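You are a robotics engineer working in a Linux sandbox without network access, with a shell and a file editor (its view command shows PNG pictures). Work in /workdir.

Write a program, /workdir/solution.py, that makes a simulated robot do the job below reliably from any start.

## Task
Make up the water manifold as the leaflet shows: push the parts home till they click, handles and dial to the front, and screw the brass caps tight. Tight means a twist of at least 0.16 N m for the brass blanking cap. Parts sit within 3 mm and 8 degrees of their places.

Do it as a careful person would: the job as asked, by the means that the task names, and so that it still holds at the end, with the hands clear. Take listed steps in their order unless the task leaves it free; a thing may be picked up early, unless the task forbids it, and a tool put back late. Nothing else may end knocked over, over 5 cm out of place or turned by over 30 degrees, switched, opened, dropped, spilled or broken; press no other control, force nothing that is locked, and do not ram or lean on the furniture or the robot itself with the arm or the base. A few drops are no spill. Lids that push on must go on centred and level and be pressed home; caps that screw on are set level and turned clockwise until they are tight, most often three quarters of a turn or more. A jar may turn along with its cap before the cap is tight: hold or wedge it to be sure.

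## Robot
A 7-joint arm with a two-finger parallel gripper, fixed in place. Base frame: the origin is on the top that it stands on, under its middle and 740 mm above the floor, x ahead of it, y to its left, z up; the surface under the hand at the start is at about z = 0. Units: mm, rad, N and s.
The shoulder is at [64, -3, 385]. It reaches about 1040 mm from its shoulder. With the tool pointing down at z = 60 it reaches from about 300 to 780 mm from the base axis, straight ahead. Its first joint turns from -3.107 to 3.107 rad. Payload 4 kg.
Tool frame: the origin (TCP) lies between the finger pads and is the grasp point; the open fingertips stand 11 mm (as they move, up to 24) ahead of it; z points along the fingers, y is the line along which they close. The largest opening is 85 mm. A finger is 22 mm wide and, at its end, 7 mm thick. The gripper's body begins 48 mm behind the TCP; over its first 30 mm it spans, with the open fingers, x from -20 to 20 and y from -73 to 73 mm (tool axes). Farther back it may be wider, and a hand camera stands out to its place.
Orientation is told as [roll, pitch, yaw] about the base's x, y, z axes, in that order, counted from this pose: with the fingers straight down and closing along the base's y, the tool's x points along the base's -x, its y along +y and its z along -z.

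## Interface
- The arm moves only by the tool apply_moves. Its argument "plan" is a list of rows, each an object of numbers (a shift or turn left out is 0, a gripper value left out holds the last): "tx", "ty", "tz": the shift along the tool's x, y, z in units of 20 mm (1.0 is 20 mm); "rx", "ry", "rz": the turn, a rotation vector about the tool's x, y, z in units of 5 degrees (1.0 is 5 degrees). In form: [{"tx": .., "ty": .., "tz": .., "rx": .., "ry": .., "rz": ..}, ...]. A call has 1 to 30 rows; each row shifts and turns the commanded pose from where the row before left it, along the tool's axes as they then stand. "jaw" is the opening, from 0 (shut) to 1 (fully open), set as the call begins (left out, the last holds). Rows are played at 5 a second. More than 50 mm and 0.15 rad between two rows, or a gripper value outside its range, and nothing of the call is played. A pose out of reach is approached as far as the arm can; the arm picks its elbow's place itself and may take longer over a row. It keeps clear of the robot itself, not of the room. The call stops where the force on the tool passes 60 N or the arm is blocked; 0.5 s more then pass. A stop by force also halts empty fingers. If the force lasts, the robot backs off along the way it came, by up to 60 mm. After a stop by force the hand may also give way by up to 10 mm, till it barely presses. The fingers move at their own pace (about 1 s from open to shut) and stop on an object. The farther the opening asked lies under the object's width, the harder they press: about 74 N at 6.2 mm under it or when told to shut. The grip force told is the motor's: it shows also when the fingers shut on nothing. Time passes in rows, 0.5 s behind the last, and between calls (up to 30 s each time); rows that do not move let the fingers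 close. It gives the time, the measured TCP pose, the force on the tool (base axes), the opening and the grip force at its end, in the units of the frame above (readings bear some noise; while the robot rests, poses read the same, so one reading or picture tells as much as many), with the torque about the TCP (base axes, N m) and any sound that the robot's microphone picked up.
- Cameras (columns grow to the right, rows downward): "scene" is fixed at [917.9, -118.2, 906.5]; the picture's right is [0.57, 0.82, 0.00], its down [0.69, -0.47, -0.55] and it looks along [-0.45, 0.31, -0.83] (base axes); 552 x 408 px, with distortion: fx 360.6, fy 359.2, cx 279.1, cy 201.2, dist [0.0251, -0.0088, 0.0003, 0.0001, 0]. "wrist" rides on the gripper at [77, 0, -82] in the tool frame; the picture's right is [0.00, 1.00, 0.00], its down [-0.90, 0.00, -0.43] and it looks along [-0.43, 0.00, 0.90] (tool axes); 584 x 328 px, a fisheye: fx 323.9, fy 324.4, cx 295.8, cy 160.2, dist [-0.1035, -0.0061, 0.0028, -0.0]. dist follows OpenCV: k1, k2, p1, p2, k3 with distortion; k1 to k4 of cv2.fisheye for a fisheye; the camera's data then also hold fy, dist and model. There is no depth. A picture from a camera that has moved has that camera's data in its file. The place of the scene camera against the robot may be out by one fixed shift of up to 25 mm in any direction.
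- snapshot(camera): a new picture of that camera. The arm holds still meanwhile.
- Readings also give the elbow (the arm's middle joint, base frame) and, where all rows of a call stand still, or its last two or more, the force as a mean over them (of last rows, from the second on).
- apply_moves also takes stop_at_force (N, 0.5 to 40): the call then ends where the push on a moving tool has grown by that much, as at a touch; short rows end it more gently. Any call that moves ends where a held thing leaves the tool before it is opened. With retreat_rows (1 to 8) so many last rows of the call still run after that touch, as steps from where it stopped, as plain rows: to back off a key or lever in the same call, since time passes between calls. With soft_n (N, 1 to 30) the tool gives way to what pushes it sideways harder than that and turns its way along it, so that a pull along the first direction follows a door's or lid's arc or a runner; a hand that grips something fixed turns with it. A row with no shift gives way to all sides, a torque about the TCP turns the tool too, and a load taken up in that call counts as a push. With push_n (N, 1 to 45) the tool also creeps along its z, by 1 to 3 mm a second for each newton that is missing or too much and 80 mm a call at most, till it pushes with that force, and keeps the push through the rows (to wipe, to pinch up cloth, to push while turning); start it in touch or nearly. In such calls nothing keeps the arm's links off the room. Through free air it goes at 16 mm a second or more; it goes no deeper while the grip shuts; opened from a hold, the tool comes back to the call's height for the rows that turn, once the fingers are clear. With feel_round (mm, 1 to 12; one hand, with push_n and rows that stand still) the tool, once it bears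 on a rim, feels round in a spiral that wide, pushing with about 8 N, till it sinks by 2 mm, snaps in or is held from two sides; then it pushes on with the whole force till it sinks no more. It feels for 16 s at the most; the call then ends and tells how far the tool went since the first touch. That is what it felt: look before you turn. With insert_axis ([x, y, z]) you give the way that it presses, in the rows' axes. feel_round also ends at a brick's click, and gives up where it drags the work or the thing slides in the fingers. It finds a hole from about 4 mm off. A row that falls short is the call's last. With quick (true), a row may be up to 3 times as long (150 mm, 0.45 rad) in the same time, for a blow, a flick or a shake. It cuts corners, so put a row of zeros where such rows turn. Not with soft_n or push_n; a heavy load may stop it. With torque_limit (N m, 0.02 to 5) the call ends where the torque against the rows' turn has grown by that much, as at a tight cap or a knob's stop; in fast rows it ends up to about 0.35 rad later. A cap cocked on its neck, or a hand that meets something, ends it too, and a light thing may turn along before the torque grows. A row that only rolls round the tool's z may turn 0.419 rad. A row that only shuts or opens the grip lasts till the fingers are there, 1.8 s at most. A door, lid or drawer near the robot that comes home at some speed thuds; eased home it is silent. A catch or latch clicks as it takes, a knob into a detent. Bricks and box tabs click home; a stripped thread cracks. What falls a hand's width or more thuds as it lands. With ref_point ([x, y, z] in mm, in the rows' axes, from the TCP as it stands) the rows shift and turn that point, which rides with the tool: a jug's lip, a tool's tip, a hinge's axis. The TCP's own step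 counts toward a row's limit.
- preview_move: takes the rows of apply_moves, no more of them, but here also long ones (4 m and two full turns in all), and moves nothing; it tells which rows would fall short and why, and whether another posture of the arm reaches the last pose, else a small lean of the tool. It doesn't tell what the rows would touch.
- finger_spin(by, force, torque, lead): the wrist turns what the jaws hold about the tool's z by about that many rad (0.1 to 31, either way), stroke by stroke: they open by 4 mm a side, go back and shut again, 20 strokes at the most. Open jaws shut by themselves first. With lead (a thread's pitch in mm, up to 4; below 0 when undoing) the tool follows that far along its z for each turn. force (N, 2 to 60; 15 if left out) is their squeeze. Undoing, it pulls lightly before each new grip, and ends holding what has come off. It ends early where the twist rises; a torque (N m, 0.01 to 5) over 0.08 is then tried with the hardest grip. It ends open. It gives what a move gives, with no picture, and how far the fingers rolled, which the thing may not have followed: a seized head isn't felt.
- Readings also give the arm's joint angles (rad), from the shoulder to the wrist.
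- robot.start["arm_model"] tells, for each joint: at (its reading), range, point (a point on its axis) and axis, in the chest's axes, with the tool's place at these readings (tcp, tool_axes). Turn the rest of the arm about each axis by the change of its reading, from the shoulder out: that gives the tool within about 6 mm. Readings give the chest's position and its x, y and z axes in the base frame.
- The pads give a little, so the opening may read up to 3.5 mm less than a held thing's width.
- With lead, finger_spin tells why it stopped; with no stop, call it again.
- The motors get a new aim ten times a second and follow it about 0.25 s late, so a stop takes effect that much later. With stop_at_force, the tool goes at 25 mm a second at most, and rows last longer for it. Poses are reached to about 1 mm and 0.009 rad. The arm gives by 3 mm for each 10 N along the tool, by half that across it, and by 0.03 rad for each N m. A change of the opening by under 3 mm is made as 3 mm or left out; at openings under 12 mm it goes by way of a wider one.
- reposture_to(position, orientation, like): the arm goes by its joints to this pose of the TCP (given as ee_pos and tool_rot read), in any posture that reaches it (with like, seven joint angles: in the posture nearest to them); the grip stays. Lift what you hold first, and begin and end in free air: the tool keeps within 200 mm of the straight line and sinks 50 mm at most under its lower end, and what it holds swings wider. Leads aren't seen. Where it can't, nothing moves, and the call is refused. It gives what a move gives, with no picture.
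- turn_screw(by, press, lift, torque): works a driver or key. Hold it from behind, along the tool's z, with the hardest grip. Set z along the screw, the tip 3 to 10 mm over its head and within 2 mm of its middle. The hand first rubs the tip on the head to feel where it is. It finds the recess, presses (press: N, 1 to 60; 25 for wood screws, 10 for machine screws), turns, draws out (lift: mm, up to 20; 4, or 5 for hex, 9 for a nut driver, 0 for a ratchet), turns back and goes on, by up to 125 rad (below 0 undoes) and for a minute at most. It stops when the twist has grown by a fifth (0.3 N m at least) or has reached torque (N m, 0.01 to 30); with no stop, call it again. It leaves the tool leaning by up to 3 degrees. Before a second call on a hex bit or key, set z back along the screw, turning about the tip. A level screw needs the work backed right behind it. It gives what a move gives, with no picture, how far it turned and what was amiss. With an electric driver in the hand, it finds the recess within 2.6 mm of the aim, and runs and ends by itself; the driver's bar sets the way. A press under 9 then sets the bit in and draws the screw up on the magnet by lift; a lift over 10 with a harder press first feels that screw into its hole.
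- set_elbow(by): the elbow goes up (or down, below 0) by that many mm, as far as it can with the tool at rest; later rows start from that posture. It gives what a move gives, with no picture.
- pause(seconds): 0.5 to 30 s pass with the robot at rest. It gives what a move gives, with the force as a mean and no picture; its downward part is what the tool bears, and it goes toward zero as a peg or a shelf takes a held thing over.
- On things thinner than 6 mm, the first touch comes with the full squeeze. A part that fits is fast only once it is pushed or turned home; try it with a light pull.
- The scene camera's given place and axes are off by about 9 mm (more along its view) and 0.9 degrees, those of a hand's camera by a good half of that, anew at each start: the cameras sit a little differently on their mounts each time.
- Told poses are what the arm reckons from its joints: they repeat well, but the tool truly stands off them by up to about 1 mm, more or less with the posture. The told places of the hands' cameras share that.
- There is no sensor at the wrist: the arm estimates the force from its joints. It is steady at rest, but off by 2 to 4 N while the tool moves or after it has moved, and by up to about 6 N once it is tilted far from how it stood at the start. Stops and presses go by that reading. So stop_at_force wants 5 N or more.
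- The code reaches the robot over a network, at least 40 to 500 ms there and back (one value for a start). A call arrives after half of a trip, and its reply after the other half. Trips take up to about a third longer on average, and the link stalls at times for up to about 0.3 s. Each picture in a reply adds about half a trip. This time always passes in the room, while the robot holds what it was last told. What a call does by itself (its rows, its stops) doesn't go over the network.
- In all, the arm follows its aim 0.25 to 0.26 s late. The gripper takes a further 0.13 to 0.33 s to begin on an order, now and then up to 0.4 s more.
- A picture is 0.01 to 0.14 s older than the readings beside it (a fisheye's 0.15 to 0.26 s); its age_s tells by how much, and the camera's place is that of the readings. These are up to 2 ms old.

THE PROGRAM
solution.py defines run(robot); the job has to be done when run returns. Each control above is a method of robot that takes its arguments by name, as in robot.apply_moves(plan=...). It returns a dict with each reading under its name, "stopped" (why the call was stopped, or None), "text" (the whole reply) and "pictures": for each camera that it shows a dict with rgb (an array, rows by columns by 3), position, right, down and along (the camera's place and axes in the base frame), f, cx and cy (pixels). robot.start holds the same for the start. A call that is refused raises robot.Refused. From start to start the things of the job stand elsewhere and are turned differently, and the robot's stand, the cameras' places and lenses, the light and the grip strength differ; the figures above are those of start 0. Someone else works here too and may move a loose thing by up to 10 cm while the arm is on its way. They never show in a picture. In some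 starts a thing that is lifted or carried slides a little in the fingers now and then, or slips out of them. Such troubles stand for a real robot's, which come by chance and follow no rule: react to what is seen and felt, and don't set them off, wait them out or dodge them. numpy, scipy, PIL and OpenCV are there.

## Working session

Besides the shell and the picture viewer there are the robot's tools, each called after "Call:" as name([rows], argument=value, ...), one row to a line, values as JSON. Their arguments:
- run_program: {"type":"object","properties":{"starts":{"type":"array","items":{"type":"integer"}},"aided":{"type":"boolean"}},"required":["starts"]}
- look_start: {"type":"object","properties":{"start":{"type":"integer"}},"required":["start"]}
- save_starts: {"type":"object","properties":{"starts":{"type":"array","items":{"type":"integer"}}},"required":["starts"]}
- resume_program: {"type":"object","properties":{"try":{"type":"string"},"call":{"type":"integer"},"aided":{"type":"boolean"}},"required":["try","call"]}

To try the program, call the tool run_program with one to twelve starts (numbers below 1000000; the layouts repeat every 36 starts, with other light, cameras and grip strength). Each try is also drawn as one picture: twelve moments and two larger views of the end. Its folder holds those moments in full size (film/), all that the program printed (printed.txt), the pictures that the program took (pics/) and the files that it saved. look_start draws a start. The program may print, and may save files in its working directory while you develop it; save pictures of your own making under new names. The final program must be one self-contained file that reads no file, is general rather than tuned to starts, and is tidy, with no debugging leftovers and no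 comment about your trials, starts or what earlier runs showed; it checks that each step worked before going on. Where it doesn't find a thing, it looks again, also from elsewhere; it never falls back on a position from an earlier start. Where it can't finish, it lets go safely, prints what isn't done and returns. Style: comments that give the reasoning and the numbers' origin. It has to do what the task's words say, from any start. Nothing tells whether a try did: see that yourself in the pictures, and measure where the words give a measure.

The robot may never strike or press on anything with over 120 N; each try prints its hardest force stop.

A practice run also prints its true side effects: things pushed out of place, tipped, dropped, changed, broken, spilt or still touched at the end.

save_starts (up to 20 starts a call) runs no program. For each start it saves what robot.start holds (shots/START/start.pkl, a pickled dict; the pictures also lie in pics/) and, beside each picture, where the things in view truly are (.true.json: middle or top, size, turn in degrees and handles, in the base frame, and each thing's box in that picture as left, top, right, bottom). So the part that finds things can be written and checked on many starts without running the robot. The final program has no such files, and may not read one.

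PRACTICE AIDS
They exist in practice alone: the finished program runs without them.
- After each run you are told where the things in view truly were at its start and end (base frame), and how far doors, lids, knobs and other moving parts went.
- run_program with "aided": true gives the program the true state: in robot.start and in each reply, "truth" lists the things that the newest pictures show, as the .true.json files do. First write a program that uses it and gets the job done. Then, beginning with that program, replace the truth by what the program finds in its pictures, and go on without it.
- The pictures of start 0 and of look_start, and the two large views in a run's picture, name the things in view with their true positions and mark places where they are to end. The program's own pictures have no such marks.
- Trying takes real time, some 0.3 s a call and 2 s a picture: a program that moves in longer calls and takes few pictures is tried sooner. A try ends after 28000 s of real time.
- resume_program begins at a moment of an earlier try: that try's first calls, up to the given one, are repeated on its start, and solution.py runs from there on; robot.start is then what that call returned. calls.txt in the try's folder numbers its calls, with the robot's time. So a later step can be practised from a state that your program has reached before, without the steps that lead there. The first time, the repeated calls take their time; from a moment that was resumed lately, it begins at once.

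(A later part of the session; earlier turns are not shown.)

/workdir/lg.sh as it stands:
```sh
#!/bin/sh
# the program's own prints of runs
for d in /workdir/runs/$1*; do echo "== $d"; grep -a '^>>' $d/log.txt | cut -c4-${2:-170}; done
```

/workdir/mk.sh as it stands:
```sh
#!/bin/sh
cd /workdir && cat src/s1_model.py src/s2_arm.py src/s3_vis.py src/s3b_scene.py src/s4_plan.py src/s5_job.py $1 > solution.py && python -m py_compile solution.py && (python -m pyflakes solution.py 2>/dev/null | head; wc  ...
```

```bash
cd /workdir; cat src/s3_vis.py; cat mkres.py; cat t9.py
```

```text
# ---------------------------------------------------------------------------- pictures

# How each colour looks beside the bench's wood, which takes out exposure and colour cast.  A row
# is a share, then mean and spread of three log ratios: brightness, red to green, blue to green.
# The figures are the clusters that the things' pixels form in light, in shade and in glare.
COLOURS = {
    "bench": [(0.60, 0.0, 0.12, 0.0, 0.018, 0.0, 0.026), (0.20, -0.3, 0.3, 0.02, 0.022, -0.02, 0.035),
              (0.17, 0.13, 0.12, -0.04, 0.022, 0.06, 0.032), (0.02, -1.0, 0.5, 0.0, 0.05, 0.0, 0.07)],
    "white": [(0.8, 0.42, 0.18, -0.17, 0.03, 0.24, 0.036), (0.2, -0.1, 0.28, -0.11, 0.05, 0.16, 0.06)],
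    "dial": [(1.0, 0.2, 0.3, -0.17, 0.03, 0.24, 0.04)],
    "dark": [(0.8, -0.55, 0.42, -0.17, 0.032, 0.25, 0.038), (0.2, -1.4, 0.35, -0.05, 0.07, 0.08, 0.1)],
    "brass": [(0.5, -0.4, 0.4, 0.03, 0.055, -0.41, 0.09), (0.45, -0.9, 0.35, 0.17, 0.07, -0.68, 0.17),
              (0.05, 0.4, 0.15, -0.08, 0.06, -0.4, 0.12)],
    "polished": [(0.45, -0.4, 0.4, 0.03, 0.055, -0.41, 0.09), (0.35, -0.9, 0.35, 0.17, 0.07, -0.68, 0.17),
                 (0.2, 0.55, 0.13, -0.15, 0.06, -0.08, 0.22)],
    "copper": [(0.45, -0.8, 0.25, 0.53, 0.07, -0.52, 0.13), (0.4, -0.65, 0.35, 0.35, 0.1, -0.27, 0.12),
               (0.15, -2.1, 0.4, 0.66, 0.22, 0.0, 0.25)],
    "blue": [(0.6, -0.35, 0.3, -0.6, 0.12, 0.78, 0.09), (0.4, -0.3, 0.45, -0.36, 0.1, 0.6, 0.11)],
    "red": [(0.5, -0.85, 0.35, 0.9, 0.16, 0.07, 0.1), (0.5, -0.2, 0.3, 0.47, 0.22, 0.19, 0.06)],
    "green": [(0.65, -0.75, 0.35, -0.76, 0.15, -0.29, 0.1), (0.35, -0.2, 0.3, -0.5, 0.14, -0.05, 0.11)],
}
ANY_COLOUR = 0.06       # density of a colour that is none of these
# A colour only has to be likelier than the bench, since white in shade may look like dark in glare.
# But the gauge's dial has to be told from its back.
RIVALS = {"bench": [], "dial": ["bench", "dark"]}


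def log_colours(rgb):
    """Brightness and the two colour ratios; 8 counts are added to calm the noise in the dark."""
    logs = np.log(rgb.astype(np.float32) + 8)
    return np.stack([logs.mean(-1), logs[..., 0] - logs[..., 1], logs[..., 2] - logs[..., 1]], -1)


def colour_evidence(rgb, wood):
    """For each colour an image that runs from -1 (surely not) to 1 (surely so)."""
    logs = log_colours(cv2.GaussianBlur(rgb.astype(np.float32), (0, 0), 0.6))
    # The exposure changes from picture to picture, so the wood's brightness is read from each.
    is_wood = np.abs(logs[..., 1:] - wood).max(-1) < 0.06
    level = np.median(logs[is_wood, 0]) if is_wood.mean() > 0.05 else np.log(150)
    grain = (1.2 * np.exp(-logs[..., :1])) ** 2
    logs -= np.r_[level, wood].astype(np.float32)
    density = {}
    for colour, rows in COLOURS.items():
        density[colour] = 0
        for share, *figures in rows:
            variance = np.float32(figures[1::2]) ** 2 + grain
            exponent = ((logs - np.float32(figures[0::2])) ** 2 / variance).sum(-1)
            density[colour] += share * np.exp(-exponent / 2) / np.sqrt((2 * np.pi) ** 3 * variance.prod(-1))
    evidence = {}
    for colour, own in density.items():
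        other = ANY_COLOUR + sum(density[rival] for rival in RIVALS.get(colour, ["bench"]))
        evidence[colour] = ((own - other) / (own + other)).astype(np.float32)
    return evidence


def edge_tensor(rgb):
    """Products of the colour gradients (xx, xy, yy) over the local brightness."""
    image = cv2.GaussianBlur(rgb.astype(np.float32), (0, 0), 0.7)
    light = cv2.GaussianBlur(image.mean(-1), (0, 0), 5)[..., None] + 25
    # Shadows and highlights change the brightness alone, so a change of hue counts for more.
    image = 2.5 * image - 1.9 * image.mean(-1, keepdims=True)
    gx, gy = (cv2.Scharr(image, -1, *order) / (32 * light) for order in ((1, 0), (0, 1)))
    return np.dstack([(gx * gx).sum(-1), (gx * gy).sum(-1), (gy * gy).sum(-1)])


def told_pose(picture):
    """The camera's pose as the robot tells it: x to the right, y down, z along the view."""
    return frame(picture["position"], picture["along"], np.array(picture["right"], float))


class View:
    """A picture of the wrist camera.  The camera's mount is shared, so a calibration reaches all views."""

    def __init__(self, picture, camera, width):
        self.camera, self.told = camera, told_pose(picture)
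        self.rgb = np.asarray(picture["rgb"])
        self.usable = camera.image_circle.copy()
        hand = hand_points(width)
        for side in (1, -1):
            finger = carry(np.linalg.inv(camera.in_tool @ camera.mount), hand[(hand[:, 2] > -60) & (side * hand[:, 1] > 0)])
            hull = cv2.convexHull(camera.pixels(finger).round().astype(np.int32))
            cv2.fillConvexPoly(self.usable, hull, 0)
            cv2.polylines(self.usable, [hull], True, 0, 21)

    def evidence(self):
        return {colour: image * self.usable for colour, image in colour_evidence(self.rgb, self.camera.wood).items()}

    def edges(self):
        return edge_tensor(self.rgb) * self.usable[..., None]

    @property
    def pose(self):
        return self.told @ self.camera.mount

    @property
    def eye(self):
        return self.pose[:3, 3]

    def project(self, points):
        return self.camera.pixels(carry(np.linalg.inv(self.pose), points))

    def sample(self, image, points):
        """The image's values where the points show, and 0 outside of the picture."""
        pixels = self.project(points).astype(np.float32)
        table = np.resize(pixels, (pixels.size // 2048 + 1, 1024, 2))       # remap wants short rows
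        values = cv2.remap(image, table, None, cv2.INTER_LINEAR).reshape(-1, *image.shape[2:])
        return values[:pixels.size // 2].reshape(pixels.shape[:-1] + image.shape[2:])

    def uncovered(self, thing, grow):
        """A mask of the pixels on which the thing does not show."""
        rays = self.camera.rays[::2, ::2] @ self.pose[:3, :3].T
        free = np.isinf(thing.entry(self.eye, rays.reshape(-1, 3), grow))
        return cv2.resize(np.float32(free).reshape(rays.shape[:2]), self.usable.shape[::-1])

    def shows(self, points, hiders, rim=0):
        """Which points lie in the usable part of the picture, rim pixels from its edge, and are not hidden."""
        usable = cv2.erode(self.usable, np.ones((2 * rim + 1,) * 2, np.uint8), borderValue=0)
        return (self.sample(usable, points) > 0.9) & in_sight(points, self.eye, hiders)


class Camera:
    """The wrist camera.  mount is its true pose relative to the told one, wood the bench's hue."""

    def __init__(self, arm):
        picture = arm.reading["pictures"]["wrist"]
        self.arm, self.mount, self.wood = arm, np.eye(4), None
        self.in_tool = np.linalg.inv(arm.measured) @ told_pose(picture)
        self.focus, self.centre = np.array([picture["f"], picture["fy"]]), np.array([picture["cx"], picture["cy"]])
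        self.bend = np.r_[np.array(picture["dist"])[::-1], 1]
        offsets = (np.dstack(np.indices(np.shape(picture["rgb"])[:2])[::-1]) - self.centre + 1e-6) / self.focus
        radius, angles = np.linalg.norm(offsets, axis=-1), np.linspace(0, 1.35, 300)
        angle = np.interp(radius, angles * np.polyval(self.bend, angles ** 2), angles)
        self.rays = np.dstack([unit(offsets) * np.sin(angle)[..., None], np.cos(angle)])
        # The lens lights the picture up to 0.88 focal lengths from its middle.
        self.image_circle = (radius < 0.86).astype(np.float32)
        self.image_circle[[0, -1]] = 0

    def pixels(self, points):
        """Pixels of points in the camera's frame, by OpenCV's fisheye model."""
        off_axis = np.hypot(points[..., 0], points[..., 1]) + 1e-9
        angle = np.minimum(np.arctan2(off_axis, points[..., 2]), 1.35)
        return points[..., :2] * (angle * np.polyval(self.bend, angle ** 2) / off_axis)[..., None] * self.focus + self.centre

    def shoot(self):
        # A picture is up to 0.26 s old, so the arm has to have stood still for that long.
        self.arm.call("pause", seconds=0.5)
        return View(self.arm.robot.snapshot(camera="wrist")["pictures"]["wrist"], self, self.arm.width)

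    def learn_wood(self, views):
        """Of all that shows in pictures from above, the wood is the only large thing that is warm in hue."""
        logs = np.concatenate([log_colours(view.rgb[view.usable > 0]) for view in views])
        hues = logs[logs[:, 0] > np.median(logs[:, 0]) - 0.2, 1:]
        warmth = hues[:, 0] - hues[:, 1]
        self.wood = np.median(hues[warmth > np.percentile(warmth, 70)], axis=0)
        for reach in (0.12, 0.08, 0.08):
            self.wood = np.median(hues[np.abs(hues - self.wood).max(-1) < reach], axis=0)

    def viewpoints(self, target, distance, sight, spin):
        """Tool poses that aim the camera at the target, the nearest to the wished sight and spin first."""
        to_tool, options = np.linalg.inv(self.in_tool), []
        around = frame(target, sight, X + 0.01 * Y)
        for off, side in [(0, 0)] + list(itertools.product((15, 30, 45), range(0, 360, 45))):
            for roll in range(0, 360, 20):
                pose = around @ turn(Z * side * DEG) @ turn(X * off * DEG) @ turn(Z * (roll - side) * DEG)
                tool = pose @ shift(-Z * distance) @ to_tool
                cost = strain(tool) + 3 * off * DEG + 2 * max(0, lean_of(tool) - 30 * DEG)
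                if cost < np.inf:
                    options.append((cost + 0.8 * abs(to_polar(tool)[5] - spin), tool))
        for _, tool in sorted(options, key=lambda option: option[0]):
            if (self.arm.clearance([tool], OPEN)[0] >= 20 and carry(tool, hand_points(OPEN))[:, 2].min() > 20
                    and in_sight(target[None], (tool @ self.in_tool)[:3, 3], self.arm.obstacles(), slack=50)[0]):
                yield tool

    def look(self, target, distance, sight=-Z, spin=None):
        """Takes a picture of the target from about this distance."""
        if spin is None:
            spin = np.clip(to_polar(self.arm.pose)[5], -1.5, 1.5)
        for tool in itertools.islice(self.viewpoints(np.array(target, float), distance, sight, spin), 0, 36, 3):
            try:
                self.arm.go(tool, OPEN)
            except NoWay:
                continue
            return self.shoot()
        raise NoWay("no place from which to look")


# ---------------------------------------------------------------------------- matching models

def cast(thing, eye, step):
    """Points on the thing as an eye in its frame sees it, by colour; "bench" is a halo round it."""
    across = frame(thing.bounds.pose[:3, 3], thing.bounds.pose[:3, 3] - eye, X + 0.1 * Y + 0.01 * Z)
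    corners = carry(np.linalg.inv(across) @ thing.bounds.pose, lattice(*zip(-thing.bounds.half, thing.bounds.half)))
    distance = np.linalg.norm(across[:3, 3] - eye)
    reach = np.abs(corners[:, :2] * distance / np.maximum(distance + corners[:, 2:], distance / 3)).max(0) + 12
    rays = unit(carry(across, lattice(*(np.arange(step / 2 - r, r, step) for r in reach), [0])) - eye)
    depths = np.array([solid.entry(eye, rays) for solid in thing.solids])
    depth, colours = depths.min(0), np.array([solid.colour or "" for solid in thing.solids])[depths.argmin(0)]
    inner, outer = (np.min([s.entry(eye, rays, grow) for s in thing.solids if s.colour in COLOURS], axis=0)
                    for grow in (3, 9))
    halo = np.isinf(inner) & np.isfinite(outer)
    faces = {"bench": eye + rays[halo] * (outer[halo, None] + 9)}
    for colour in sorted(set(colours[np.isfinite(depth)]) & set(COLOURS)):
        hit = np.isfinite(depth) & (colours == colour)
        faces[colour] = eye + rays[hit] * depth[hit, None]
    return faces


class Sketch:
    """How a thing would show in a view: coloured points on its faces and points on its outline."""

    def __init__(self, thing, view, others):
        self.view, pose = view, thing.pose
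        eye = carry(np.linalg.inv(pose), view.eye[None])[0]
        pixel = np.linalg.norm(thing.middle - view.eye) / view.camera.focus[0]
        step = max(pixel, np.sqrt(np.prod(np.sort(thing.bounds.half)[1:]) / 250))

        faces = cast(thing, eye, step)
        whole = sum(len(points) for colour, points in faces.items() if colour != "bench")
        self.faces = {colour: points[view.shows(carry(pose, points), others)] for colour, points in faces.items()}
        self.halo = self.faces.pop("bench")
        self.count = sum(map(len, self.faces.values()))
        self.share = self.count / max(whole, 1)
        self.area = self.count * (step / pixel) ** 2            # in pixels
        points, tangents = map(np.concatenate, zip(*(s.outline(eye, 1.5 * step) for s in thing.solids if s.colour)))
        seen = view.shows(carry(pose, points), others + [thing]) & (thing.distance(points) > -0.1)
        self.outline = points[seen]
        along = view.project(carry(pose, self.outline + tangents[seen])) - view.project(carry(pose, self.outline))
        self.length = np.linalg.norm(along, axis=1) + 1e-9
        ny, nx = along.T / self.length * [[-1], [1]]
        self.across = np.c_[nx * nx, 2 * nx * ny, ny * ny]

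    def colour_match(self, poses):
        """From -1 to 1: how well the picture's colours bear out the thing at each of the poses."""
        view = self.view
        total = sum(view.sample(view.evidence[c], carry(poses, p)).sum(-1) for c, p in self.faces.items())
        return total / max(self.count, 1)

    def verdict(self, pose):
        """The colour match, held down where one of the thing's main colours is lacking."""
        each = [self.view.sample(self.view.evidence[c], carry(pose, p)).mean()
                for c, p in self.faces.items() if len(p) > self.count / 8]
        return min(self.colour_match(pose), min(each) + 0.8)

    def halo_match(self, poses):
        return self.view.sample(self.view.evidence["bench"], carry(poses, self.halo)).sum(-1) / max(len(self.halo), 1)

    def edge_match(self, poses):
        """From 0 to about 1: how well the picture's edges follow the outline."""
        tensor = self.view.sample(self.view.edges, carry(poses, self.outline))
        across = np.maximum((tensor * self.across).sum(-1), 0)
        strength = np.log1p(across / (0.002 + tensor[..., 0] + tensor[..., 2] - across).clip(0.002)) / 3
        return strength @ self.length / max(self.length.sum(), 1e-9)

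    def match(self, poses):
        return self.colour_match(poses) + 0.3 * self.halo_match(poses) + self.edge_match(poses)


def refine(thing, views, others, reach, finest=0.15):
    """Moves the thing to where it matches the views best, within reach (x, y, z, yaw), coarse to fine.

    Returns the colour match and the edge match there; a view counts by the area that it shows.
    """
    step = np.array(reach, float) / 2
    for level in itertools.count():
        if level in (0, 2):
            sketches = [s for s in (Sketch(thing, view, others) for view in views) if s.count > 8 and s.share > 0.25]
            if not sketches:
                return -1, 0
            weights = np.array([s.area for s in sketches]) / sum(s.area for s in sketches)
        offsets = lattice(*(np.arange(-2, 3) * s if s else [0] for s in step))
        turns = {a: shift(thing.middle) @ turn(Z * a) @ shift(-thing.middle) @ thing.pose for a in set(offsets[:, 3])}
        poses = np.array([turns[a] for a in offsets[:, 3]])
        poses[:, :3, 3] += offsets[:, :3]
        scores = weights @ [s.match(poses) for s in sketches]
        thing.pose = poses[np.argmax(scores - 1e-6 * np.abs(offsets).sum(1))]
        if step[:3].max() <= finest:
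            return weights @ [(s.verdict(thing.pose), s.edge_match(thing.pose)) for s in sketches]
        step /= 2


class Chart:
    """Maps that pool several views, leaving out where known things show.

    They cover a level rectangle, given by two corners in the frame of a pose, with cells step apart.
    """

    def __init__(self, views, known, pose, corners, step):
        self.views, self.pose, self.step = views, pose, step
        self.axes = [np.arange(corners[0][i], corners[1][i], step) for i in (0, 1)]
        self.masks, self.tables = [view.usable for view in views], {}
        for thing in known:
            self.cover(thing)

    def cover(self, thing):
        self.masks = [mask * view.uncovered(thing, 4) for mask, view in zip(self.masks, self.views)]

    def covers(self, point):
        local = carry(np.linalg.inv(self.pose), point[None])[0]
        return all(axis[0] < local[i] < axis[-1] for i, axis in enumerate(self.axes))

    def evidence(self, colour, height):
        """The map of a colour's evidence at a height; near and steep views count the most."""
        if height not in self.tables:
            grid = carry(self.pose, lattice(*self.axes, [height])).reshape(len(self.axes[0]), -1, 3)
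            self.tables[height] = [(view.project(grid).astype(np.float32),
                                    np.float32(400 * view.eye[2] / np.linalg.norm(grid - view.eye, axis=-1) ** 2) ** 2)
                                   for view in self.views]
        total, weight = 0, 0.02
        for view, mask, (pixels, trust) in zip(self.views, self.masks, self.tables[height]):
            total += trust * cv2.remap(view.evidence[colour] * mask, pixels, None, cv2.INTER_LINEAR)
            weight += trust * cv2.remap(mask, pixels, None, cv2.INTER_LINEAR)
        return total / weight

    def search(self, thing, rest):
        """Scores and poses of the three best matches of the thing in this way of resting."""
        faces = cast(thing, carry(np.linalg.inv(rest), 3000 * Z[None])[0], self.step / 2)
        # A colour counts by the root of its area, so that a small handle tells the valves apart.
        inside = sum(np.sqrt(len(points)) for colour, points in faces.items() if colour != "bench")
        # The thing is cut into level layers of one colour; each is slid over the map for its height.
        layers = []
        for colour, points in faces.items():
            points = carry(rest, points)
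            levels = points[:, 2] // 40
            for level in set(levels):
                layer = points[levels == level]
                weight = 0.7 / len(points) if colour == "bench" else 1 / (inside * np.sqrt(len(points)))
                layers.append((weight * self.evidence(colour, round(layer[:, 2].mean() / 5) * 5), layer))
        reach = int(max(np.linalg.norm(layer[:, :2], axis=1).max() for _, layer in layers) / self.step) + 1
        cells = (np.arange(-reach, reach + 2) - 0.5) * self.step
        yaws, scores = spaced(0, 2 * np.pi, 2 / reach)[1:], []
        for yaw in yaws:
            kernels = [np.histogram2d(*carry(turn(Z * yaw), layer)[:, :2].T, cells)[0] for _, layer in layers]
            scores.append(sum(cv2.filter2D(image, -1, kernel, borderType=cv2.BORDER_CONSTANT)
                              for (image, _), kernel in zip(layers, kernels)))
        best, found = np.max(scores, axis=0), []
        for _ in range(3):
            i, j = np.unravel_index(best.argmax(), best.shape)
            yaw = yaws[np.argmax([image[i, j] for image in scores])]
            found.append((best[i, j], self.pose @ on_bench(self.axes[0][i], self.axes[1][j], yaw) @ rest))
            cv2.circle(best, (int(j), int(i)), reach // 2, -9, -1)
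        return found


def calibrate(camera, board, close, far):
    """Finds the camera's mount and the manifold's pose from where the ports' mouths show in the views.

    Close views that differ by the tool's spin tell the mount's side shift, the ports' known
    spacing tells its depth, and the far views its tilt.  Returns the misfit in pixels.
    """
    mouths = np.array([(x, 0, PORT_MOUTH) for x in PORTS], float)
    for views, reach in ((close, (24, 24, 24, 0.06)), (close + far, (4, 4, 0, 0.02))):
        sightings = []
        for view in views:
            seen = Thing("manifold", board.solids, board.pose)
            refine(seen, [view], [], reach, finest=1)
            for mouth in mouths:
                one = Thing("port", port(mouth[0]), seen.pose)
                _, edge = refine(one, [view], [], (2, 2, 0, 0), finest=0.1)
                if edge > 0.3 and view.shows(carry(one.pose, mouth[None]), [], rim=15)[0]:
                    sightings.append((view, mouth, view.project(carry(one.pose, mouth[None]))[0]))

        def misfits(values):
            camera.mount = shift(values[:3]) @ turn(values[3:6] / 1000)
            board.pose = on_bench(values[6], values[7], values[8] / 1000)
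            errors = [view.project(carry(board.pose, mouth[None]))[0] - pixel for view, mouth, pixel in sightings]
            # The mount is off by some 6 mm and 8 mrad; that weak prior steadies the solution.
            return np.r_[np.ravel(errors), values[:6] / (20, 20, 30, 15, 15, 15)]

        if len(sightings) < 8:
            return np.inf
        guess = np.r_[np.zeros(6), board.pose[:2, 3], 1000 * yaw_of(board.pose)]
        errors = misfits(least_squares(misfits, guess, loss="soft_l1", f_scale=0.7).x)[:-6]
    return np.sqrt(np.mean(errors ** 2))
import sys,pickle,glob,subprocess,numpy as np,zlib,base64,re
run,call,exp=sys.argv[1],int(sys.argv[2]),sys.argv[3]
d=pickle.load(open(glob.glob(f'/workdir/runs/{run}*/data.pkl')[0],'rb'))
ns=[s['n'] for s in d['shots']]
i=min([k for k,n in enumerate(ns) if n>call] or [len(ns)-1]) if 'next' in sys.argv else max(k for k,n in enumerate(ns) if n<=call)
pic={k:v for k,v in d['shots'][0]['pic'].items() if k!='png'}
st=dict(start={k:d['start'][k] for k in('arm_model','chest position','chest axes')},pic=pic,poses=d['poses'][i],mount=d['mount'],in_tool=d['in_tool'],wood=d['wood'])
blob=base64.b85encode(zlib.compress(pickle.dumps(st,2))).decode()
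wrap=open('/workdir/src/d_wrap.py').read()
wrap=wrap.replace("rb=Proxy(robot); job=Job(rb)","rb=Proxy(robot); rb.n=%d; job=restore(rb)"%call).replace("job.run();","exp(job,rb);")
open('/tmp/res.py','w').write(wrap+f'''
import zlib,base64
def restore(rb):
    st=pickle.loads(zlib.decompress(base64.b85decode({blob!r})))
    now=rb.r.pause(seconds=0.5); rb.last=now
    rb.start=dict(now); rb.start.update(st['start']); rb.start['pictures']=dict(wrist=dict(st['pic'],rgb=np.zeros((328,584,3),np.uint8)))
    job=Job(rb); c=job.camera; c.mount,c.in_tool,c.wood=st['mount'],st['in_tool'],st['wood']
    for t,(n,p,s) in zip(job.scene.fixtures+job.parts,st['poses']): t.pose=p; t.seated=s
    job.scene.walls.pose=job.scene.manifold.pose; job.arm.opening=job.arm.width
    for part in job.parts: part.seat = job.scene.manifold.pose @ shift([part.place[0], 0, part.place[1]]) @ turn(-Z * np.pi / 2)
    return job
def st(arm,tag=''):
    r=arm.reading; print(tag,np.round(r['ee_pos'],1).tolist(),r['ft_force'],np.round(r['torque'],2).tolist(),r['gripper_width'],r.get('heard') or '',(r['stopped'] or '')[:40])
'''+open(exp).read())
print(subprocess.run(['/workdir/mk.sh','/tmp/res.py'],capture_output=True,text=True))
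from dev import *
V=len(sys.argv)>1
for s in ([int(a) for a in sys.argv[1:]] or range(36)):
    st=cam0.load(s); B,W=true_world(layout(s))
    arm=Arm(FakeRobot(st),lambda:W); pl=Planner(arm)
    def seat(i,z): return B@shift([PORTS[i],0,z])@turn(-Z*np.pi/2)
    steps=[('long pipe',0,49),('short pipe',1,49),('long pipe',2,49),('short pipe',3,49),('blue valve',0,119),('red valve',1,89),('green valve',2,119),('coupler',3,89),('cap',1,152),('cap',0,182),('cap',2,182),('gauge',3,119)]
    out=[];t0=time.time()
    cur=from_polar(to_polar(B@DOWN)[0],400,200,0,0,0); start=(cur,arm.plan(arm.pose,arm.angles,cur,85)[1])
    for n,i,z in steps:
        c=[t for t in W if t.name==n and not getattr(t,'fitted',0)]
        if not c: out.append(n+':absent'); continue
        p=c[0]; t1=time.time()
        for kind,margin in (('fit',7),('rest',7),('fit',2.5),('rest',2.5)):
            r=pl.fitting(p,p.pose,seat(i,z),start,margin) if kind=='fit' else pl.resting(p,seat(i,z),B,start,margin)
            if r: break
        if not r: out.append('%s:FAIL(%d,r%.0f)'%(n.upper(),len(pl.free_holds(p,holds(p,p.pose),2.5)),np.hypot(*(p.middle-SHOULDER)[:2])))
        elif (kind,margin)!=('fit',7): out.append('%s:%s%.0f(%.0fs)'%(n[:5],kind,margin,time.time()-t1))
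        p.pose=seat(i,z); p.fitted=True
    print(s,'%.0fs'%(time.time()-t0),' '.join(out),flush=True)
```

```bash
cd /workdir; ./lg.sh 045_start54 200 | grep -v '^    ' | tail -40; ./lg.sh 045_start54 200 | grep '^    ' | tail -42
```

```text
   4.7 off [ 0.2 -0.4 -0.2] F [ 1.6 -1.3 -0.1] w 31.5 c [0.  0.4] popsnappopsnap
   6.3 off [ 0.1  0.  -0.1] F [-0.7 -0.2  1. ] w 31.5 c [0.1 0.3] popsnappopsnap
   6.3 off [ 0.2 -0.2 -0.1] F [ 1.8 -2.1 -0.7] w 31.5 c [0.1 0.3] popsnappopsnap
   7.9 off [-0.4  0.3  0.3] F [ 0.3  0.2 -0.7] w 31.5 c [0.2 0.2] popsnappopsnap
   7.9 off [0.1 0.1 0.2] F [ 0.9 -2.1 -1.1] w 31.5 c [0.1 0.2] popsnappopsnap
   9.4 off [-0.1  0.1 -0. ] F [-1.2  1.6 -0.8] w 31.5 c [0.1 0.2] popsnappopsnap
   9.4 off [-0.1  0.  -0. ] F [ 1.1 -0.4 -0.5] w 31.5 c [0.1 0.2] popsnappopsnap
   11.0 off [-0.2  0.2  0.4] F [-1.3  1.1  0.9] w 31.2 c [0.1 0.2] popsnappopsnap
   11.0 off [ 0.3 -0.4  0.3] F [ 0.3 -0.1 -0.2] w 31.2 c [0.1 0.2] popsnappopsnap
   12.6 off [-0.5  0.3 -0. ] F [-1.1  0.4  0.5] w 31.2 c [0.1 0.1] popsnappopsnap
   12.6 off [0.5 0.2 0.3] F [ 0.   1.3 -1. ] w 31.2 c [0.1 0. ] popsnappopsnap
   14.1 off [-0.4  0.1  0.5] F [-0.8  0.7 -0.6] w 31.2 c [ 0.1 -0. ] popsnappopsnap
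   14.1 off [0.5 0.1 0.4] F [ 1.8 -0.3  2.3] w 31.2 c [ 0. -0.] popsnappopsnap
   15.7 off [-0.   0.2  0.1] F [-1.6  0.2  0.2] w 31.2 c [ 0.  -0.1] popsnappopsnap
   15.7 off [ 0.4 -0.1  0.1] F [-0.6 -0.4 -0.6] w 31.2 c [ 0.  -0.1] popsnappopsnap
   17.3 off [-0.6  0.5  0.1] F [-0.6  0.5  0.2] w 31.2 c [ 0.1 -0.2] popsnappopsnap
   17.3 off [0.2 0.3 0.3] F [ 1.6 -1.  -1.2] w 31.2 c [ 0.  -0.2] popsnappopsnap
   18.8 off [-0.3  0.2 -0. ] F [0.  1.2 0.9] w 31.2 c [-0.  -0.2] popsnappopsnap
   18.8 off [ 0.3  0.2 -0. ] F [-0.8  0.1  0. ] w 31.2 c [-0.1 -0.2] popsnappopsnap
   20.4 off [-0.1 -0.   0.3] F [-0.7  1.3  0.4] w 31.2 c [-0.1 -0.2] popsnappopsnap
   20.4 off [0.3 0.2 0.3] F [-0.2  0.3 -0.7] w 31.2 c [-0.1 -0.2] popsnappopsnap
   21.2 off [0.4 0.1 0.2] F [-0.8  1.   1. ] w 32.1 c [-0.  -0.2] popsnappopsnap
  finger_spin 0.995 None popsnappopsnap
   22.2 off [-0.4 -0.1  0.3] F [-1.   0.8 -0.5] w 31.5 c [ 0.1 -0.2] popsnappopsnap
  finger_spin 0.995 None popsnappopsnap
   23.2 off [-0.2  0.1 -0.1] F [-0.5  0.6 -0.6] w 31.5 c [-0.  -0.2] popsnappopsnap
  finger_spin 0.995 None popsnappopsnap
   24.2 off [-0.4 -0.1 -0. ] F [-0.6 -0.4  0.4] w 31.5 c [-0.  -0.2] popsnappopsnap
  finger_spin 0.995 None popsnappopsnap
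   25.2 off [-0.3 -0.3 -0. ] F [-0.3  0.7 -1. ] w 31.2 c [-0.1 -0.3] popsnappopsnap
  finger_spin 0.995 None popsnappopsnap
   26.2 off [-0.1  0.2 -0.3] F [0.3 1.3 0. ] w 30.9 c [-0.2 -0.3] popsnappopsnap
  finger_spin 0.995 None popsnappopsnap
   27.2 off [ 0.1  0.2 -0.2] F [ 0.2  1.1 -1.1] w 31.2 c [-0.2 -0.3] popsnappopsnap
  finger_spin 0.995 None popsnappopsnap
   28.2 off [-0.3  0.1  0.3] F [-0.6  1.  -0.8] w 31.2 c [-0.2 -0.3] popsnappopsnap
  finger_spin 0.995 None popsnappopsnap
  cap at [0.8 0.5 0.2] colour 0.84 edge 0.79
trouble: the cap has not gone down its thread
not done: cap, cap, gauge
```

```bash
cd /workdir; ./lg.sh 045_start54 230 | grep -v '^   [0-9]' | uniq | head -90; ls runs/045_start54
```

```text
== /workdir/runs/045_start54
  insert long pipe: touched False at [ 0.5 -0.   6.7] F [0.5 0.6 0.7] [-0.2  0.3]
  press long pipe: lean 0 1.3/[-1, 0, 7] 1.2/[-1, -1, 12] 1.1/[-2, -1, 19] 1.2/[-1, 0, 23] 1.1/[-2, 0, 30] 0.1/[0, -2, 35] [-0.9  1.1] snap
  insert short pipe: touched False at [0.6 0.2 7.3] F [2.7 2.6 0.5] [ 0.  -0.4]
  press short pipe: lean 0 1.4/[0, 0, 7] 1.3/[-1, -1, 11] 1.3/[-2, -1, 18] 1.2/[-2, -2, 24] 1.2/[-2, -2, 29] 1.1/[-2, -1, 35] 0.1/[-1, 0, 38] [-0.9 -1.1] snap
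  insert long pipe: touched False at [0.6 0.1 7.2] F [-0.6  1.2 -0.1] [-0.2  0.5]
  press long pipe: lean 0 1.6/[0, 0, 6] 1.6/[-1, 0, 9] 1.5/[-1, 0, 15] 1.2/[-1, -1, 20] 0.2/[-3, -2, 23] [0.9 0.6] snap
  insert short pipe: touched False at [0.4 0.3 8.7] F [1.3 2.1 1. ] [0.8 0.4]
  press short pipe: lean 0 1.5/[-1, 0, 6] 1.6/[-1, 0, 9] 1.5/[-2, -1, 14] 1.5/[-2, -1, 19] 1.5/[-3, 0, 22] 1.4/[-2, -1, 27] 1.3/[-1, 0, 30] 1.2/[-1, 0, 35] 0.3/[0, -1, 38] [-1.1 -0. ] snap
  insert blue valve: touched False at [0.3 1.1 7.3] F [ 2.  -1.7 -0.3] [0.1 0.1]
  front blue valve: 120.0 colour 0.85 edge 0.83
  width 24.9
  front blue valve: -1.7 colour 0.79 edge 0.80
  press blue valve: lean 0 1.4/[0, 0, 7] 1.5/[-1, -1, 12] 1.3/[-1, -1, 18] 0.5/[-3, -2, 22] [-0.1 -0. ] snap
  front blue valve: -2.1 colour 0.80 edge 0.84
  insert red valve: touched False at [ 1.1 -0.6  6.5] F [-1.3 -0.9  2. ] [-0.1 -0.1]
  front red valve: -2.7 colour 0.91 edge 0.77
trouble: the way is out of reach
  front red valve: -3.0 colour 0.78 edge 0.83
  press red valve: lean 0 1.4/[0, -1, 6] 1.4/[-1, -1, 11] 1.4/[-1, -1, 18] 1.3/[-2, -2, 25] 0.4/[-2, 1, 26] [-0.5 -0.2] snap
  front red valve: -3.4 colour 0.75 edge 0.79
  insert green valve: touched False at [0.2 0.6 7. ] F [ 0.1 -0.8 -0.8] [ 0.4 -0.7]
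  front green valve: 100.4 colour 0.82 edge 0.69
  width 24.9
  front green valve: 0.3 colour 0.81 edge 0.67
  press green valve: lean 0 1.6/[-1, 0, 6] 1.5/[-2, 0, 9] 1.4/[-1, -1, 14] 1.3/[-2, -1, 20] 1.2/[-2, -2, 24] 1.1/[-1, -1, 29] 0.3/[-1, -2, 33] [ 0.3 -0. ] snap
  front green valve: 0.3 colour 0.84 edge 0.71
  insert coupler: touched False at [ 0.3 -0.   6.5] F [-0.2  1.9  1.8] [ 0.1 -0.2]
  press coupler: lean 0 1.6/[-1, 0, 6] 1.6/[-1, -1, 9] 1.6/[-2, -1, 15] 1.5/[-3, -1, 20] 1.5/[-2, -1, 22] 1.4/[-2, -1, 27] 0.3/[0, -1, 30] [-0.7 -0.2] snap
  cap end [0.   0.01]
  insert cap: touched False at [-0.5  0.1  2.7] F [ 0.4 -0.2 -0.3] [-0.4 -0.2]
  finger_spin 0.524 the twist at the wrist rose to the torque asked for 
  cap at [ 0.9  0.7 -6.2] colour 0.77 edge 0.76
  front red valve: -3.1 colour 0.85 edge 0.72
  cap end [0.   0.02]
  insert cap: touched False at [-0.7  0.1  2.5] F [-0.2  1.6  0. ] [ 0.3 -0.2]
  cap at [ 1.2 -0.4 -1.4] colour 0.86 edge 0.76
trouble: the blue valve has come loose
  front blue valve: -17.6 colour 0.56 edge 0.71
  width 31.5
  front blue valve: 1.5 colour 0.85 edge 0.87
  press cap: lean 0 2.0/[0, 0, 7] 1.9/[-1, -1, 12] 1.4/[-2, -2, 20] 0.4/[-1, -2, 23] 0.4/[-1, -1, 30] 0.4/[-1, -1, 37] 0.3/[0, -1, 42] 0.4/[1, 0, 49] 0.4/[-1, 1, 54] [ 0.4 -0.6] popsnappop
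trouble: the cap has not clicked
  front blue valve: 1.9 colour 0.84 edge 0.85
  press cap: lean 0 0.8/[-2, -1, 8] 0.7/[-2, -1, 12] 0.7/[-2, -2, 19] 0.6/[-1, -1, 25] 0.6/[-1, -1, 29] 0.6/[-1, -1, 36] 0.3/[-1, 0, 42] 0.3/[1, 0, 47] 0.6/[1, 0, 53] [-1.7 -0.8] popsnappop
  front blue valve: 0.8 colour 0.58 edge 0.69
  finger_spin 0.995 None popsnappopsnap
  cap at [0.8 0.5 0.2] colour 0.84 edge 0.79
trouble: the cap has not gone down its thread
not done: cap, cap, gauge
calls.txt
data.pkl
film
film.png
log.txt
pics
printed.txt
solution.py
```

```bash
cd /workdir; grep -an 'insert cap' runs/045_start54/log.txt; awk 'NR>=1' runs/045_start54/log.txt | sed -n '/^#440 /,/^#520 /p' | cut -c1-230 | sed 's/position.*like/like/' | cut -c1-200
```

```text
381:>>   insert cap: touched False at [-0.5  0.1  2.7] F [ 0.4 -0.2 -0.3] [-0.4 -0.2]
524:>>   insert cap: touched False at [-0.7  0.1  2.5] F [-0.2  1.6  0. ] [ 0.3 -0.2]
#440 snapshot 41 inspect/logged
#441 920.0 apply_moves6  p=[706.2, 228.9, 111.3] F=[-0.9, -0.1, -0.8] w=84.9 q=[0.9, 1.1, 0.7, 1.4, -0.6, 0.5, 0.6]  
#442 922.7 set_elbow {'by': 400} p=[706.5, 228.7, 111.6] F=[0.7, 0.6, -1.3] w=84.9 q=[0.7, 1.0, 0.4, 1.4, 0.1, 0.4, -0.0]  OUT OF REACH
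#443 923.7 apply_moves1  p=[704.8, 237.1, 115.0] F=[-0.7, -0.4, -0.9] w=84.9 q=[0.8, 1.0, 0.4, 1.4, 0.1, 0.4, -0.1]  
#444 924.8 pause {'seconds': 0.5} p=[705.0, 237.0, 115.5] F=[-0.7, -0.4, -1.0] w=84.9 q=[0.8, 1.0, 0.4, 1.4, 0.1, 0.4, -0.1]  
#445 snapshot 42 look_aslant/logged
>>   cap end [0.   0.02]
#446 928.9 apply_moves1 {'jaw': 0.611764705882353} p=[705.0, 236.9, 115.4] F=[-0.7, -0.4, -1.0] w=51.9 q=[0.8, 1.0, 0.4, 1.4, 0.1, 0.4, -0.1]  
#447 931.4 apply_moves10  p=[737.4, 181.5, 115.3] F=[-0.3, 0.4, -0.9] w=51.9 q=[0.1, 1.1, -0.3, 1.0, 0.0, 0.9, 0.9]  
#448 932.5 pause {'seconds': 0.5} p=[737.6, 181.0, 116.2] F=[-0.3, 0.7, -0.7] w=51.9 q=[0.1, 1.1, -0.3, 1.0, 0.0, 0.9, 0.9]  
#449 snapshot 43 pick/logged
#450 936.8 apply_moves16 {'stop_at_force': 9} p=[748.0, 198.7, 39.7] F=[-0.7, 2.1, -0.3] w=51.9 q=[0.1, 1.3, -0.2, 0.9, 0.1, 0.8, 0.9]  
#451 938.4 apply_moves5 {'stop_at_force': 9} p=[750.0, 202.5, 28.9] F=[0.1, 1.8, -0.2] w=51.9 q=[0.1, 1.3, -0.2, 0.9, 0.1, 0.8, 0.9]  
#452 939.8 apply_moves1 {'jaw': 0.0} p=[749.9, 202.5, 28.8] F=[-0.1, 2.0, 0.0] w=32.1 q=[0.1, 1.3, -0.2, 0.9, 0.1, 0.8, 0.9]  
#453 941.5 apply_moves6 {'stop_at_force': 25} p=[750.1, 202.3, 59.0] F=[-1.3, 1.4, -0.8] w=32.1 q=[0.1, 1.2, -0.2, 0.9, 0.1, 0.8, 0.8]  
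#454 945.4 apply_moves16  p=[320.1, 209.4, 255.6] F=[-0.2, 0.9, -1.4] w=32.1 q=[0.0, 0.2, -0.6, 2.3, -0.1, 0.5, 0.8]  
#455 947.8 apply_moves9 {'stop_at_force': 7} p=[320.3, 209.3, 229.9] F=[-0.4, 0.6, -0.5] w=32.1 q=[0.1, 0.3, -0.5, 2.3, -0.1, 0.4, 0.8]  
#456 949.0 apply_moves3 {'stop_at_force': 7} p=[320.3, 209.9, 222.9] F=[0.0, 0.8, -0.6] w=32.1 q=[0.1, 0.3, -0.5, 2.3, -0.1, 0.4, 0.8]  
#457 950.0 apply_moves2 {'stop_at_force': 7} p=[320.3, 209.3, 217.9] F=[-0.6, 1.1, -0.7] w=32.1 q=[0.1, 0.3, -0.5, 2.3, -0.1, 0.3, 0.8]  
#458 951.4 apply_moves4 {'stop_at_force': 6} p=[319.3, 209.6, 213.3] F=[-0.2, 1.6, 0.0] w=32.1 q=[0.1, 0.3, -0.5, 2.3, -0.1, 0.3, 0.8]  
>>   insert cap: touched False at [-0.7  0.1  2.5] F [-0.2  1.6  0. ] [ 0.3 -0.2]
#459 952.7 apply_moves1 {'jaw': 0.5305882352941177} p=[319.3, 209.6, 213.3] F=[-0.3, 1.5, 0.2] w=45.6 q=[0.1, 0.3, -0.5, 2.3, -0.1, 0.3, 0.8]  
#460 953.9 apply_moves2  p=[318.8, 209.5, 274.1] F=[-1.2, -0.3, 0.0] w=45.6 q=[-0.0, 0.2, -0.6, 2.2, -0.1, 0.6, 0.9]  
#461 955.2 apply_moves1 {'jaw': 0.49411764705882355} p=[318.8, 209.5, 273.9] F=[-1.2, -0.4, 0.0] w=41.7 q=[-0.0, 0.2, -0.6, 2.2, -0.1, 0.6, 0.9]  
#462 956.8 apply_moves5  p=[321.5, 213.5, 239.4] F=[-0.6, -0.6, -0.2] w=41.7 q=[0.3, 0.4, -0.5, 2.1, 0.2, 0.7, 0.6]  
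#463 958.6 apply_moves6 {'stop_at_force': 9} p=[321.1, 212.9, 211.5] F=[-0.3, 0.3, 0.2] w=41.7 q=[0.3, 0.4, -0.4, 2.1, 0.3, 0.6, 0.6]  
#464 959.6 apply_moves2 {'stop_at_force': 9} p=[320.6, 214.6, 202.5] F=[0.2, 0.3, 0.0] w=41.7 q=[0.4, 0.4, -0.4, 2.1, 0.3, 0.6, 0.5]  
#465 964.9 reposture_to {'like': [0.356, 0.438, -0.433, 2.143, 0.318, 0.618, -1.019131850027985]} p=[321.1, 21
#466 966.8 apply_moves1 {'jaw': 0.3411764705882353} p=[320.9, 213.0, 202.8] F=[-1.3, -0.5, 0.1] w=31.2 q=[0.4, 0.4, -0.4, 2.1, 0.3, 0.6, -1.0]  
>>    0.0 off [-0.2 -0.5 -0. ] F [-1.3 -0.5  0.1] w 31.2 c [0. 0.] 
#467 968.0 apply_moves1 {'jaw': 0.49411764705882355} p=[321.0, 213.3, 202.7] F=[-0.8, 0.3, -0.3] w=41.7 q=[0.4, 0.4, -0.4, 2.1, 0.3, 0.6, -1.0]  
#468 973.3 reposture_to {'like': [0.368, 0.435, -0.412, 2.143, 0.298, 0.62, 0.5758479323713376]} p=[320.7, 21
#469 974.5 apply_moves1 {'jaw': 0.3411764705882353} p=[321.3, 213.3, 202.9] F=[-0.5, -0.7, 0.3] w=31.2 q=[0.4, 0.4, -0.4, 2.1, 0.3, 0.6, 0.6]  
>>    0.0 off [0.2 0.3 0.1] F [-0.5 -0.7  0.3] w 31.2 c [-0.  -0.5] 
#470 975.7 apply_moves1 {'jaw': 0.49411764705882355} p=[321.2, 213.3, 202.9] F=[-1.1, -0.7, 0.0] w=41.7 q=[0.4, 0.4, -0.4, 2.1, 0.3, 0.6, 0.6]  
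#471 976.5 reposture_to {'like': [0.351, 0.436, -0.433, 2.145, 0.316, 0.618, 0.5606631947630999]} p=[321.3, 2
#472 977.7 apply_moves1 {'jaw': 0.3411764705882353} p=[321.3, 213.3, 202.9] F=[-1.1, -0.8, 0.1] w=31.2 q=[0.4, 0.4, -0.4, 2.1, 0.3, 0.6, 0.6]  
>>    0.0 off [0.  0.3 0.1] F [-1.1 -0.8  0.1] w 31.2 c [ 0.2 -0.5] 
#473 982.9 reposture_to {'like': [0.351, 0.436, -0.433, 2.145, 0.316, 0.618, -1.010131848098263]} p=[321.4, 21
>>    0.0 off [ 0.1  0.2 -0.3] F [ 0.4  0.7 -0.5] w 31.2 c [ 0.2 -0.5] pop
#474 983.9 apply_moves1 {'jaw': 0.49411764705882355} p=[321.5, 213.1, 202.5] F=[0.4, 0.9, -0.5] w=41.7 q=[0.4, 0.4, -0.4, 2.1, 0.3, 0.6, -1.0] snap 
#475 984.9 apply_moves2  p=[321.4, 213.1, 240.4] F=[-1.3, 0.2, 0.1] w=41.7 q=[0.3, 0.4, -0.4, 2.1, 0.2, 0.7, -0.9]  
#476 986.5 apply_moves1 {'jaw': 1.0} p=[320.9, 213.0, 239.9] F=[-1.5, 0.3, -0.1] w=85.2 q=[0.3, 0.4, -0.4, 2.1, 0.2, 0.7, -0.9]  
#477 988.7 apply_moves8  p=[291.4, 258.1, 297.5] F=[-0.6, -0.3, -1.7] w=85.2 q=[0.9, 0.4, -0.5, 2.0, 0.7, 1.2, -1.1]  
#478 989.9 pause {'seconds': 0.5} p=[292.1, 257.6, 297.9] F=[-0.5, -0.4, -1.6] w=85.2 q=[0.9, 0.4, -0.5, 2.0, 0.7, 1.2, -1.1]  
#479 snapshot 44 looks_at_seat/logged
#480 993.1 apply_moves12  p=[299.2, 178.1, 302.7] F=[-1.1, 0.4, -0.2] w=85.2 q=[0.5, -0.1, -0.2, 2.4, 0.0, 0.5, -1.6]  
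#481 994.2 pause {'seconds': 0.5} p=[298.9, 178.1, 302.5] F=[-0.5, 0.1, 0.0] w=85.2 q=[0.5, -0.1, -0.2, 2.4, 0.0, 0.5, -1.6]  
#482 snapshot 45 looks_at_seat/logged
>>   cap at [ 1.2 -0.4 -1.4] colour 0.86 edge 0.76
>> trouble: the blue valve has come loose
#483 996.0 set_elbow {'by': 400} p=[298.9, 178.1, 302.5] F=[-0.5, 0.0, 0.0] w=85.2 q=[0.5, -0.1, -0.2, 2.4, 0.0, 0.5, -1.6]  OUT OF REACH
#484 1000.2 apply_moves18  p=[287.4, 270.9, 247.2] F=[-1.3, -1.6, -1.8] w=85.2 q=[1.1, 0.7, -0.3, 1.8, 0.7, 1.4, -1.9]  
#485 1001.3 pause {'seconds': 0.5} p=[287.2, 270.9, 247.5] F=[-1.4, -1.4, -1.7] w=85.2 q=[1.1, 0.7, -0.3, 1.8, 0.7, 1.4, -1.9]  
#486 snapshot 46 looks_at_seat/logged
#487 1005.5 apply_moves17  p=[308.3, 176.3, 267.0] F=[-0.5, 0.7, -0.3] w=85.2 q=[0.4, 0.1, -0.3, 2.3, 0.0, 0.5, -1.9]  
#488 1006.6 pause {'seconds': 0.5} p=[308.4, 176.3, 267.0] F=[-0.6, 0.5, -0.3] w=85.2 q=[0.4, 0.1, -0.3, 2.3, 0.0, 0.5, -1.9]  
#489 snapshot 47 looks_at_seat/logged
>>   front blue valve: -17.6 colour 0.56 edge 0.71
#490 1010.3 apply_moves1 {'jaw': 0.611764705882353} p=[308.3, 176.3, 267.0] F=[-0.6, 0.5, -0.3] w=51.9 q=[0.4, 0.1, -0.3, 2.3, 0.0, 0.5, -1.9]  
#491 1015.7 apply_moves24  p=[320.9, 214.1, 246.8] F=[-0.5, -0.3, 0.2] w=51.9 q=[0.2, 0.4, -0.6, 2.1, 0.3, 0.8, -0.5]  
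#492 1017.5 apply_moves6 {'stop_at_force': 9} p=[320.6, 213.0, 219.1] F=[-1.8, -1.0, -0.3] w=51.9 q=[0.2, 0.4, -0.6, 2.1, 0.4, 0.7, -0.5]  
#493 1018.5 apply_moves2 {'stop_at_force': 9} p=[321.3, 213.9, 209.4] F=[-1.3, 0.1, -0.6] w=51.9 q=[0.3, 0.4, -0.6, 2.1, 0.4, 0.7, -0.6]  
#494 1020.3 apply_moves1 {'jaw': 0.0} p=[321.7, 213.4, 209.6] F=[-0.4, -2.0, 0.0] w=31.5 q=[0.3, 0.4, -0.6, 2.1, 0.4, 0.7, -0.6]  
>>   width 31.5
#495 1021.3 apply_moves2  p=[321.8, 213.3, 209.6] F=[-1.0, -0.4, -3.8] w=31.5 q=[0.3, 0.4, -0.6, 2.1, 0.4, 0.7, -0.6]  
#496 1022.3 apply_moves2  p=[321.7, 213.3, 209.6] F=[0.7, -1.0, -6.7] w=31.5 q=[0.3, 0.4, -0.6, 2.1, 0.4, 0.7, -0.6]  
#497 1023.3 apply_moves2  p=[321.7, 213.3, 209.6] F=[1.6, -0.1, -12.5] w=31.5 q=[0.3, 0.4, -0.6, 2.1, 0.4, 0.7, -0.6]  
#498 1024.2 apply_moves2  p=[321.3, 213.5, 215.0] F=[-1.1, 0.6, -1.3] w=31.5 q=[0.3, 0.4, -0.6, 2.1, 0.4, 0.7, -0.5] pop 
#499 1025.4 apply_moves3  p=[321.2, 213.4, 211.6] F=[-1.0, -1.0, -1.0] w=31.5 q=[0.2, 0.5, -0.6, 2.1, 0.4, 0.7, -0.3]  
#500 1026.8 apply_moves1 {'jaw': 0.611764705882353} p=[321.2, 213.3, 211.8] F=[-0.8, -1.0, -0.4] w=52.5 q=[0.2, 0.5, -0.6, 2.1, 0.4, 0.7, -0.3]  
#501 1027.8 apply_moves2  p=[321.1, 213.5, 250.0] F=[-0.3, 0.1, -0.5] w=52.5 q=[0.1, 0.4, -0.7, 2.1, 0.3, 0.8, -0.2]  
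#502 1029.3 apply_moves1 {'jaw': 1.0} p=[320.9, 213.3, 249.9] F=[-0.3, 0.1, -0.6] w=85.2 q=[0.1, 0.4, -0.7, 2.1, 0.3, 0.8, -0.2]  
#503 1030.7 apply_moves4  p=[307.2, 238.6, 267.0] F=[-0.8, -0.3, -0.3] w=85.2 q=[0.3, 0.4, -0.8, 2.0, 0.6, 0.9, -0.2]  
#504 1031.8 pause {'seconds': 0.5} p=[307.7, 238.0, 267.3] F=[-0.8, -0.4, -0.2] w=85.2 q=[0.3, 0.4, -0.8, 2.0, 0.6, 0.9, -0.2]  
#505 snapshot 48 looks_at_seat/logged
#506 1034.6 apply_moves10  p=[333.0, 171.1, 265.6] F=[-0.5, 0.8, -0.2] w=85.2 q=[-0.6, 0.3, -1.0, 2.3, -0.1, 0.5, 0.3]  
#507 1035.7 pause {'seconds': 0.5} p=[332.9, 171.4, 265.5] F=[-0.5, 0.9, -0.2] w=85.2 q=[-0.6, 0.4, -1.0, 2.3, -0.1, 0.5, 0.3]  
#508 snapshot 49 looks_at_seat/logged
>>   front blue valve: 1.5 colour 0.85 edge 0.87
#509 1039.9 apply_moves1 {'jaw': 0.0} p=[332.9, 171.4, 265.4] F=[-0.6, 0.8, -0.1] w=0.0 q=[-0.6, 0.4, -1.0, 2.3, -0.1, 0.5, 0.3]  
#510 1041.9 apply_moves7  p=[321.4, 212.8, 254.9] F=[-1.3, 0.7, 0.6] w=0.0 q=[0.1, 0.4, -0.8, 2.1, 0.4, 0.8, -0.0]  
#511 1043.7 apply_moves6 {'stop_at_force': 7} p=[320.6, 213.7, 228.2] F=[-1.1, 1.6, -0.6] w=0.0 q=[0.1, 0.4, -0.7, 2.1, 0.4, 0.7, -0.1]  
#512 1045.4 apply_moves8 {'stop_at_force': 7} p=[321.7, 213.2, 224.8] F=[-0.7, 1.8, 0.1] w=0.0 q=[0.1, 0.4, -0.7, 2.1, 0.4, 0.7, -0.1]  stopped in row 5: the force on the tool changed by as much as wa
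#513 1046.3 apply_moves2  p=[322.0, 213.3, 224.6] F=[-1.5, 1.1, 6.7] w=0.0 q=[0.2, 0.4, -0.7, 2.1, 0.4, 0.7, -0.1]  
#514 1047.3 apply_moves2  p=[322.1, 213.3, 224.5] F=[-1.7, 0.9, 11.9] w=0.0 q=[0.2, 0.4, -0.7, 2.1, 0.4, 0.7, -0.1]  
#515 1048.3 apply_moves2  p=[322.5, 213.4, 224.0] F=[-2.6, 0.0, 19.4] w=0.0 q=[0.2, 0.4, -0.7, 2.1, 0.4, 0.7, -0.1]  
#516 1049.3 apply_moves2  p=[322.0, 213.7, 223.0] F=[-2.3, 0.1, 22.4] w=0.0 q=[0.2, 0.4, -0.7, 2.1, 0.4, 0.7, -0.1]  
#517 1050.3 apply_moves2  p=[321.9, 213.7, 223.0] F=[-2.4, 0.4, 28.9] w=0.0 q=[0.2, 0.4, -0.7, 2.1, 0.4, 0.7, -0.1]  
#518 1051.3 apply_moves2  p=[321.7, 213.6, 223.0] F=[-1.9, 0.4, 36.3] w=0.0 q=[0.2, 0.4, -0.7, 2.1, 0.4, 0.7, -0.1]  
#519 1052.3 apply_moves2  p=[321.5, 213.5, 222.9] F=[-1.5, 0.7, 41.1] w=0.0 q=[0.2, 0.4, -0.7, 2.1, 0.4, 0.7, -0.1]  
#520 1053.3 apply_moves2  p=[321.3, 213.2, 223.0] F=[-0.5, 1.6, 48.0] w=0.0 q=[0.2, 0.4, -0.7, 2.1, 0.4, 0.7, -0.1]  
```

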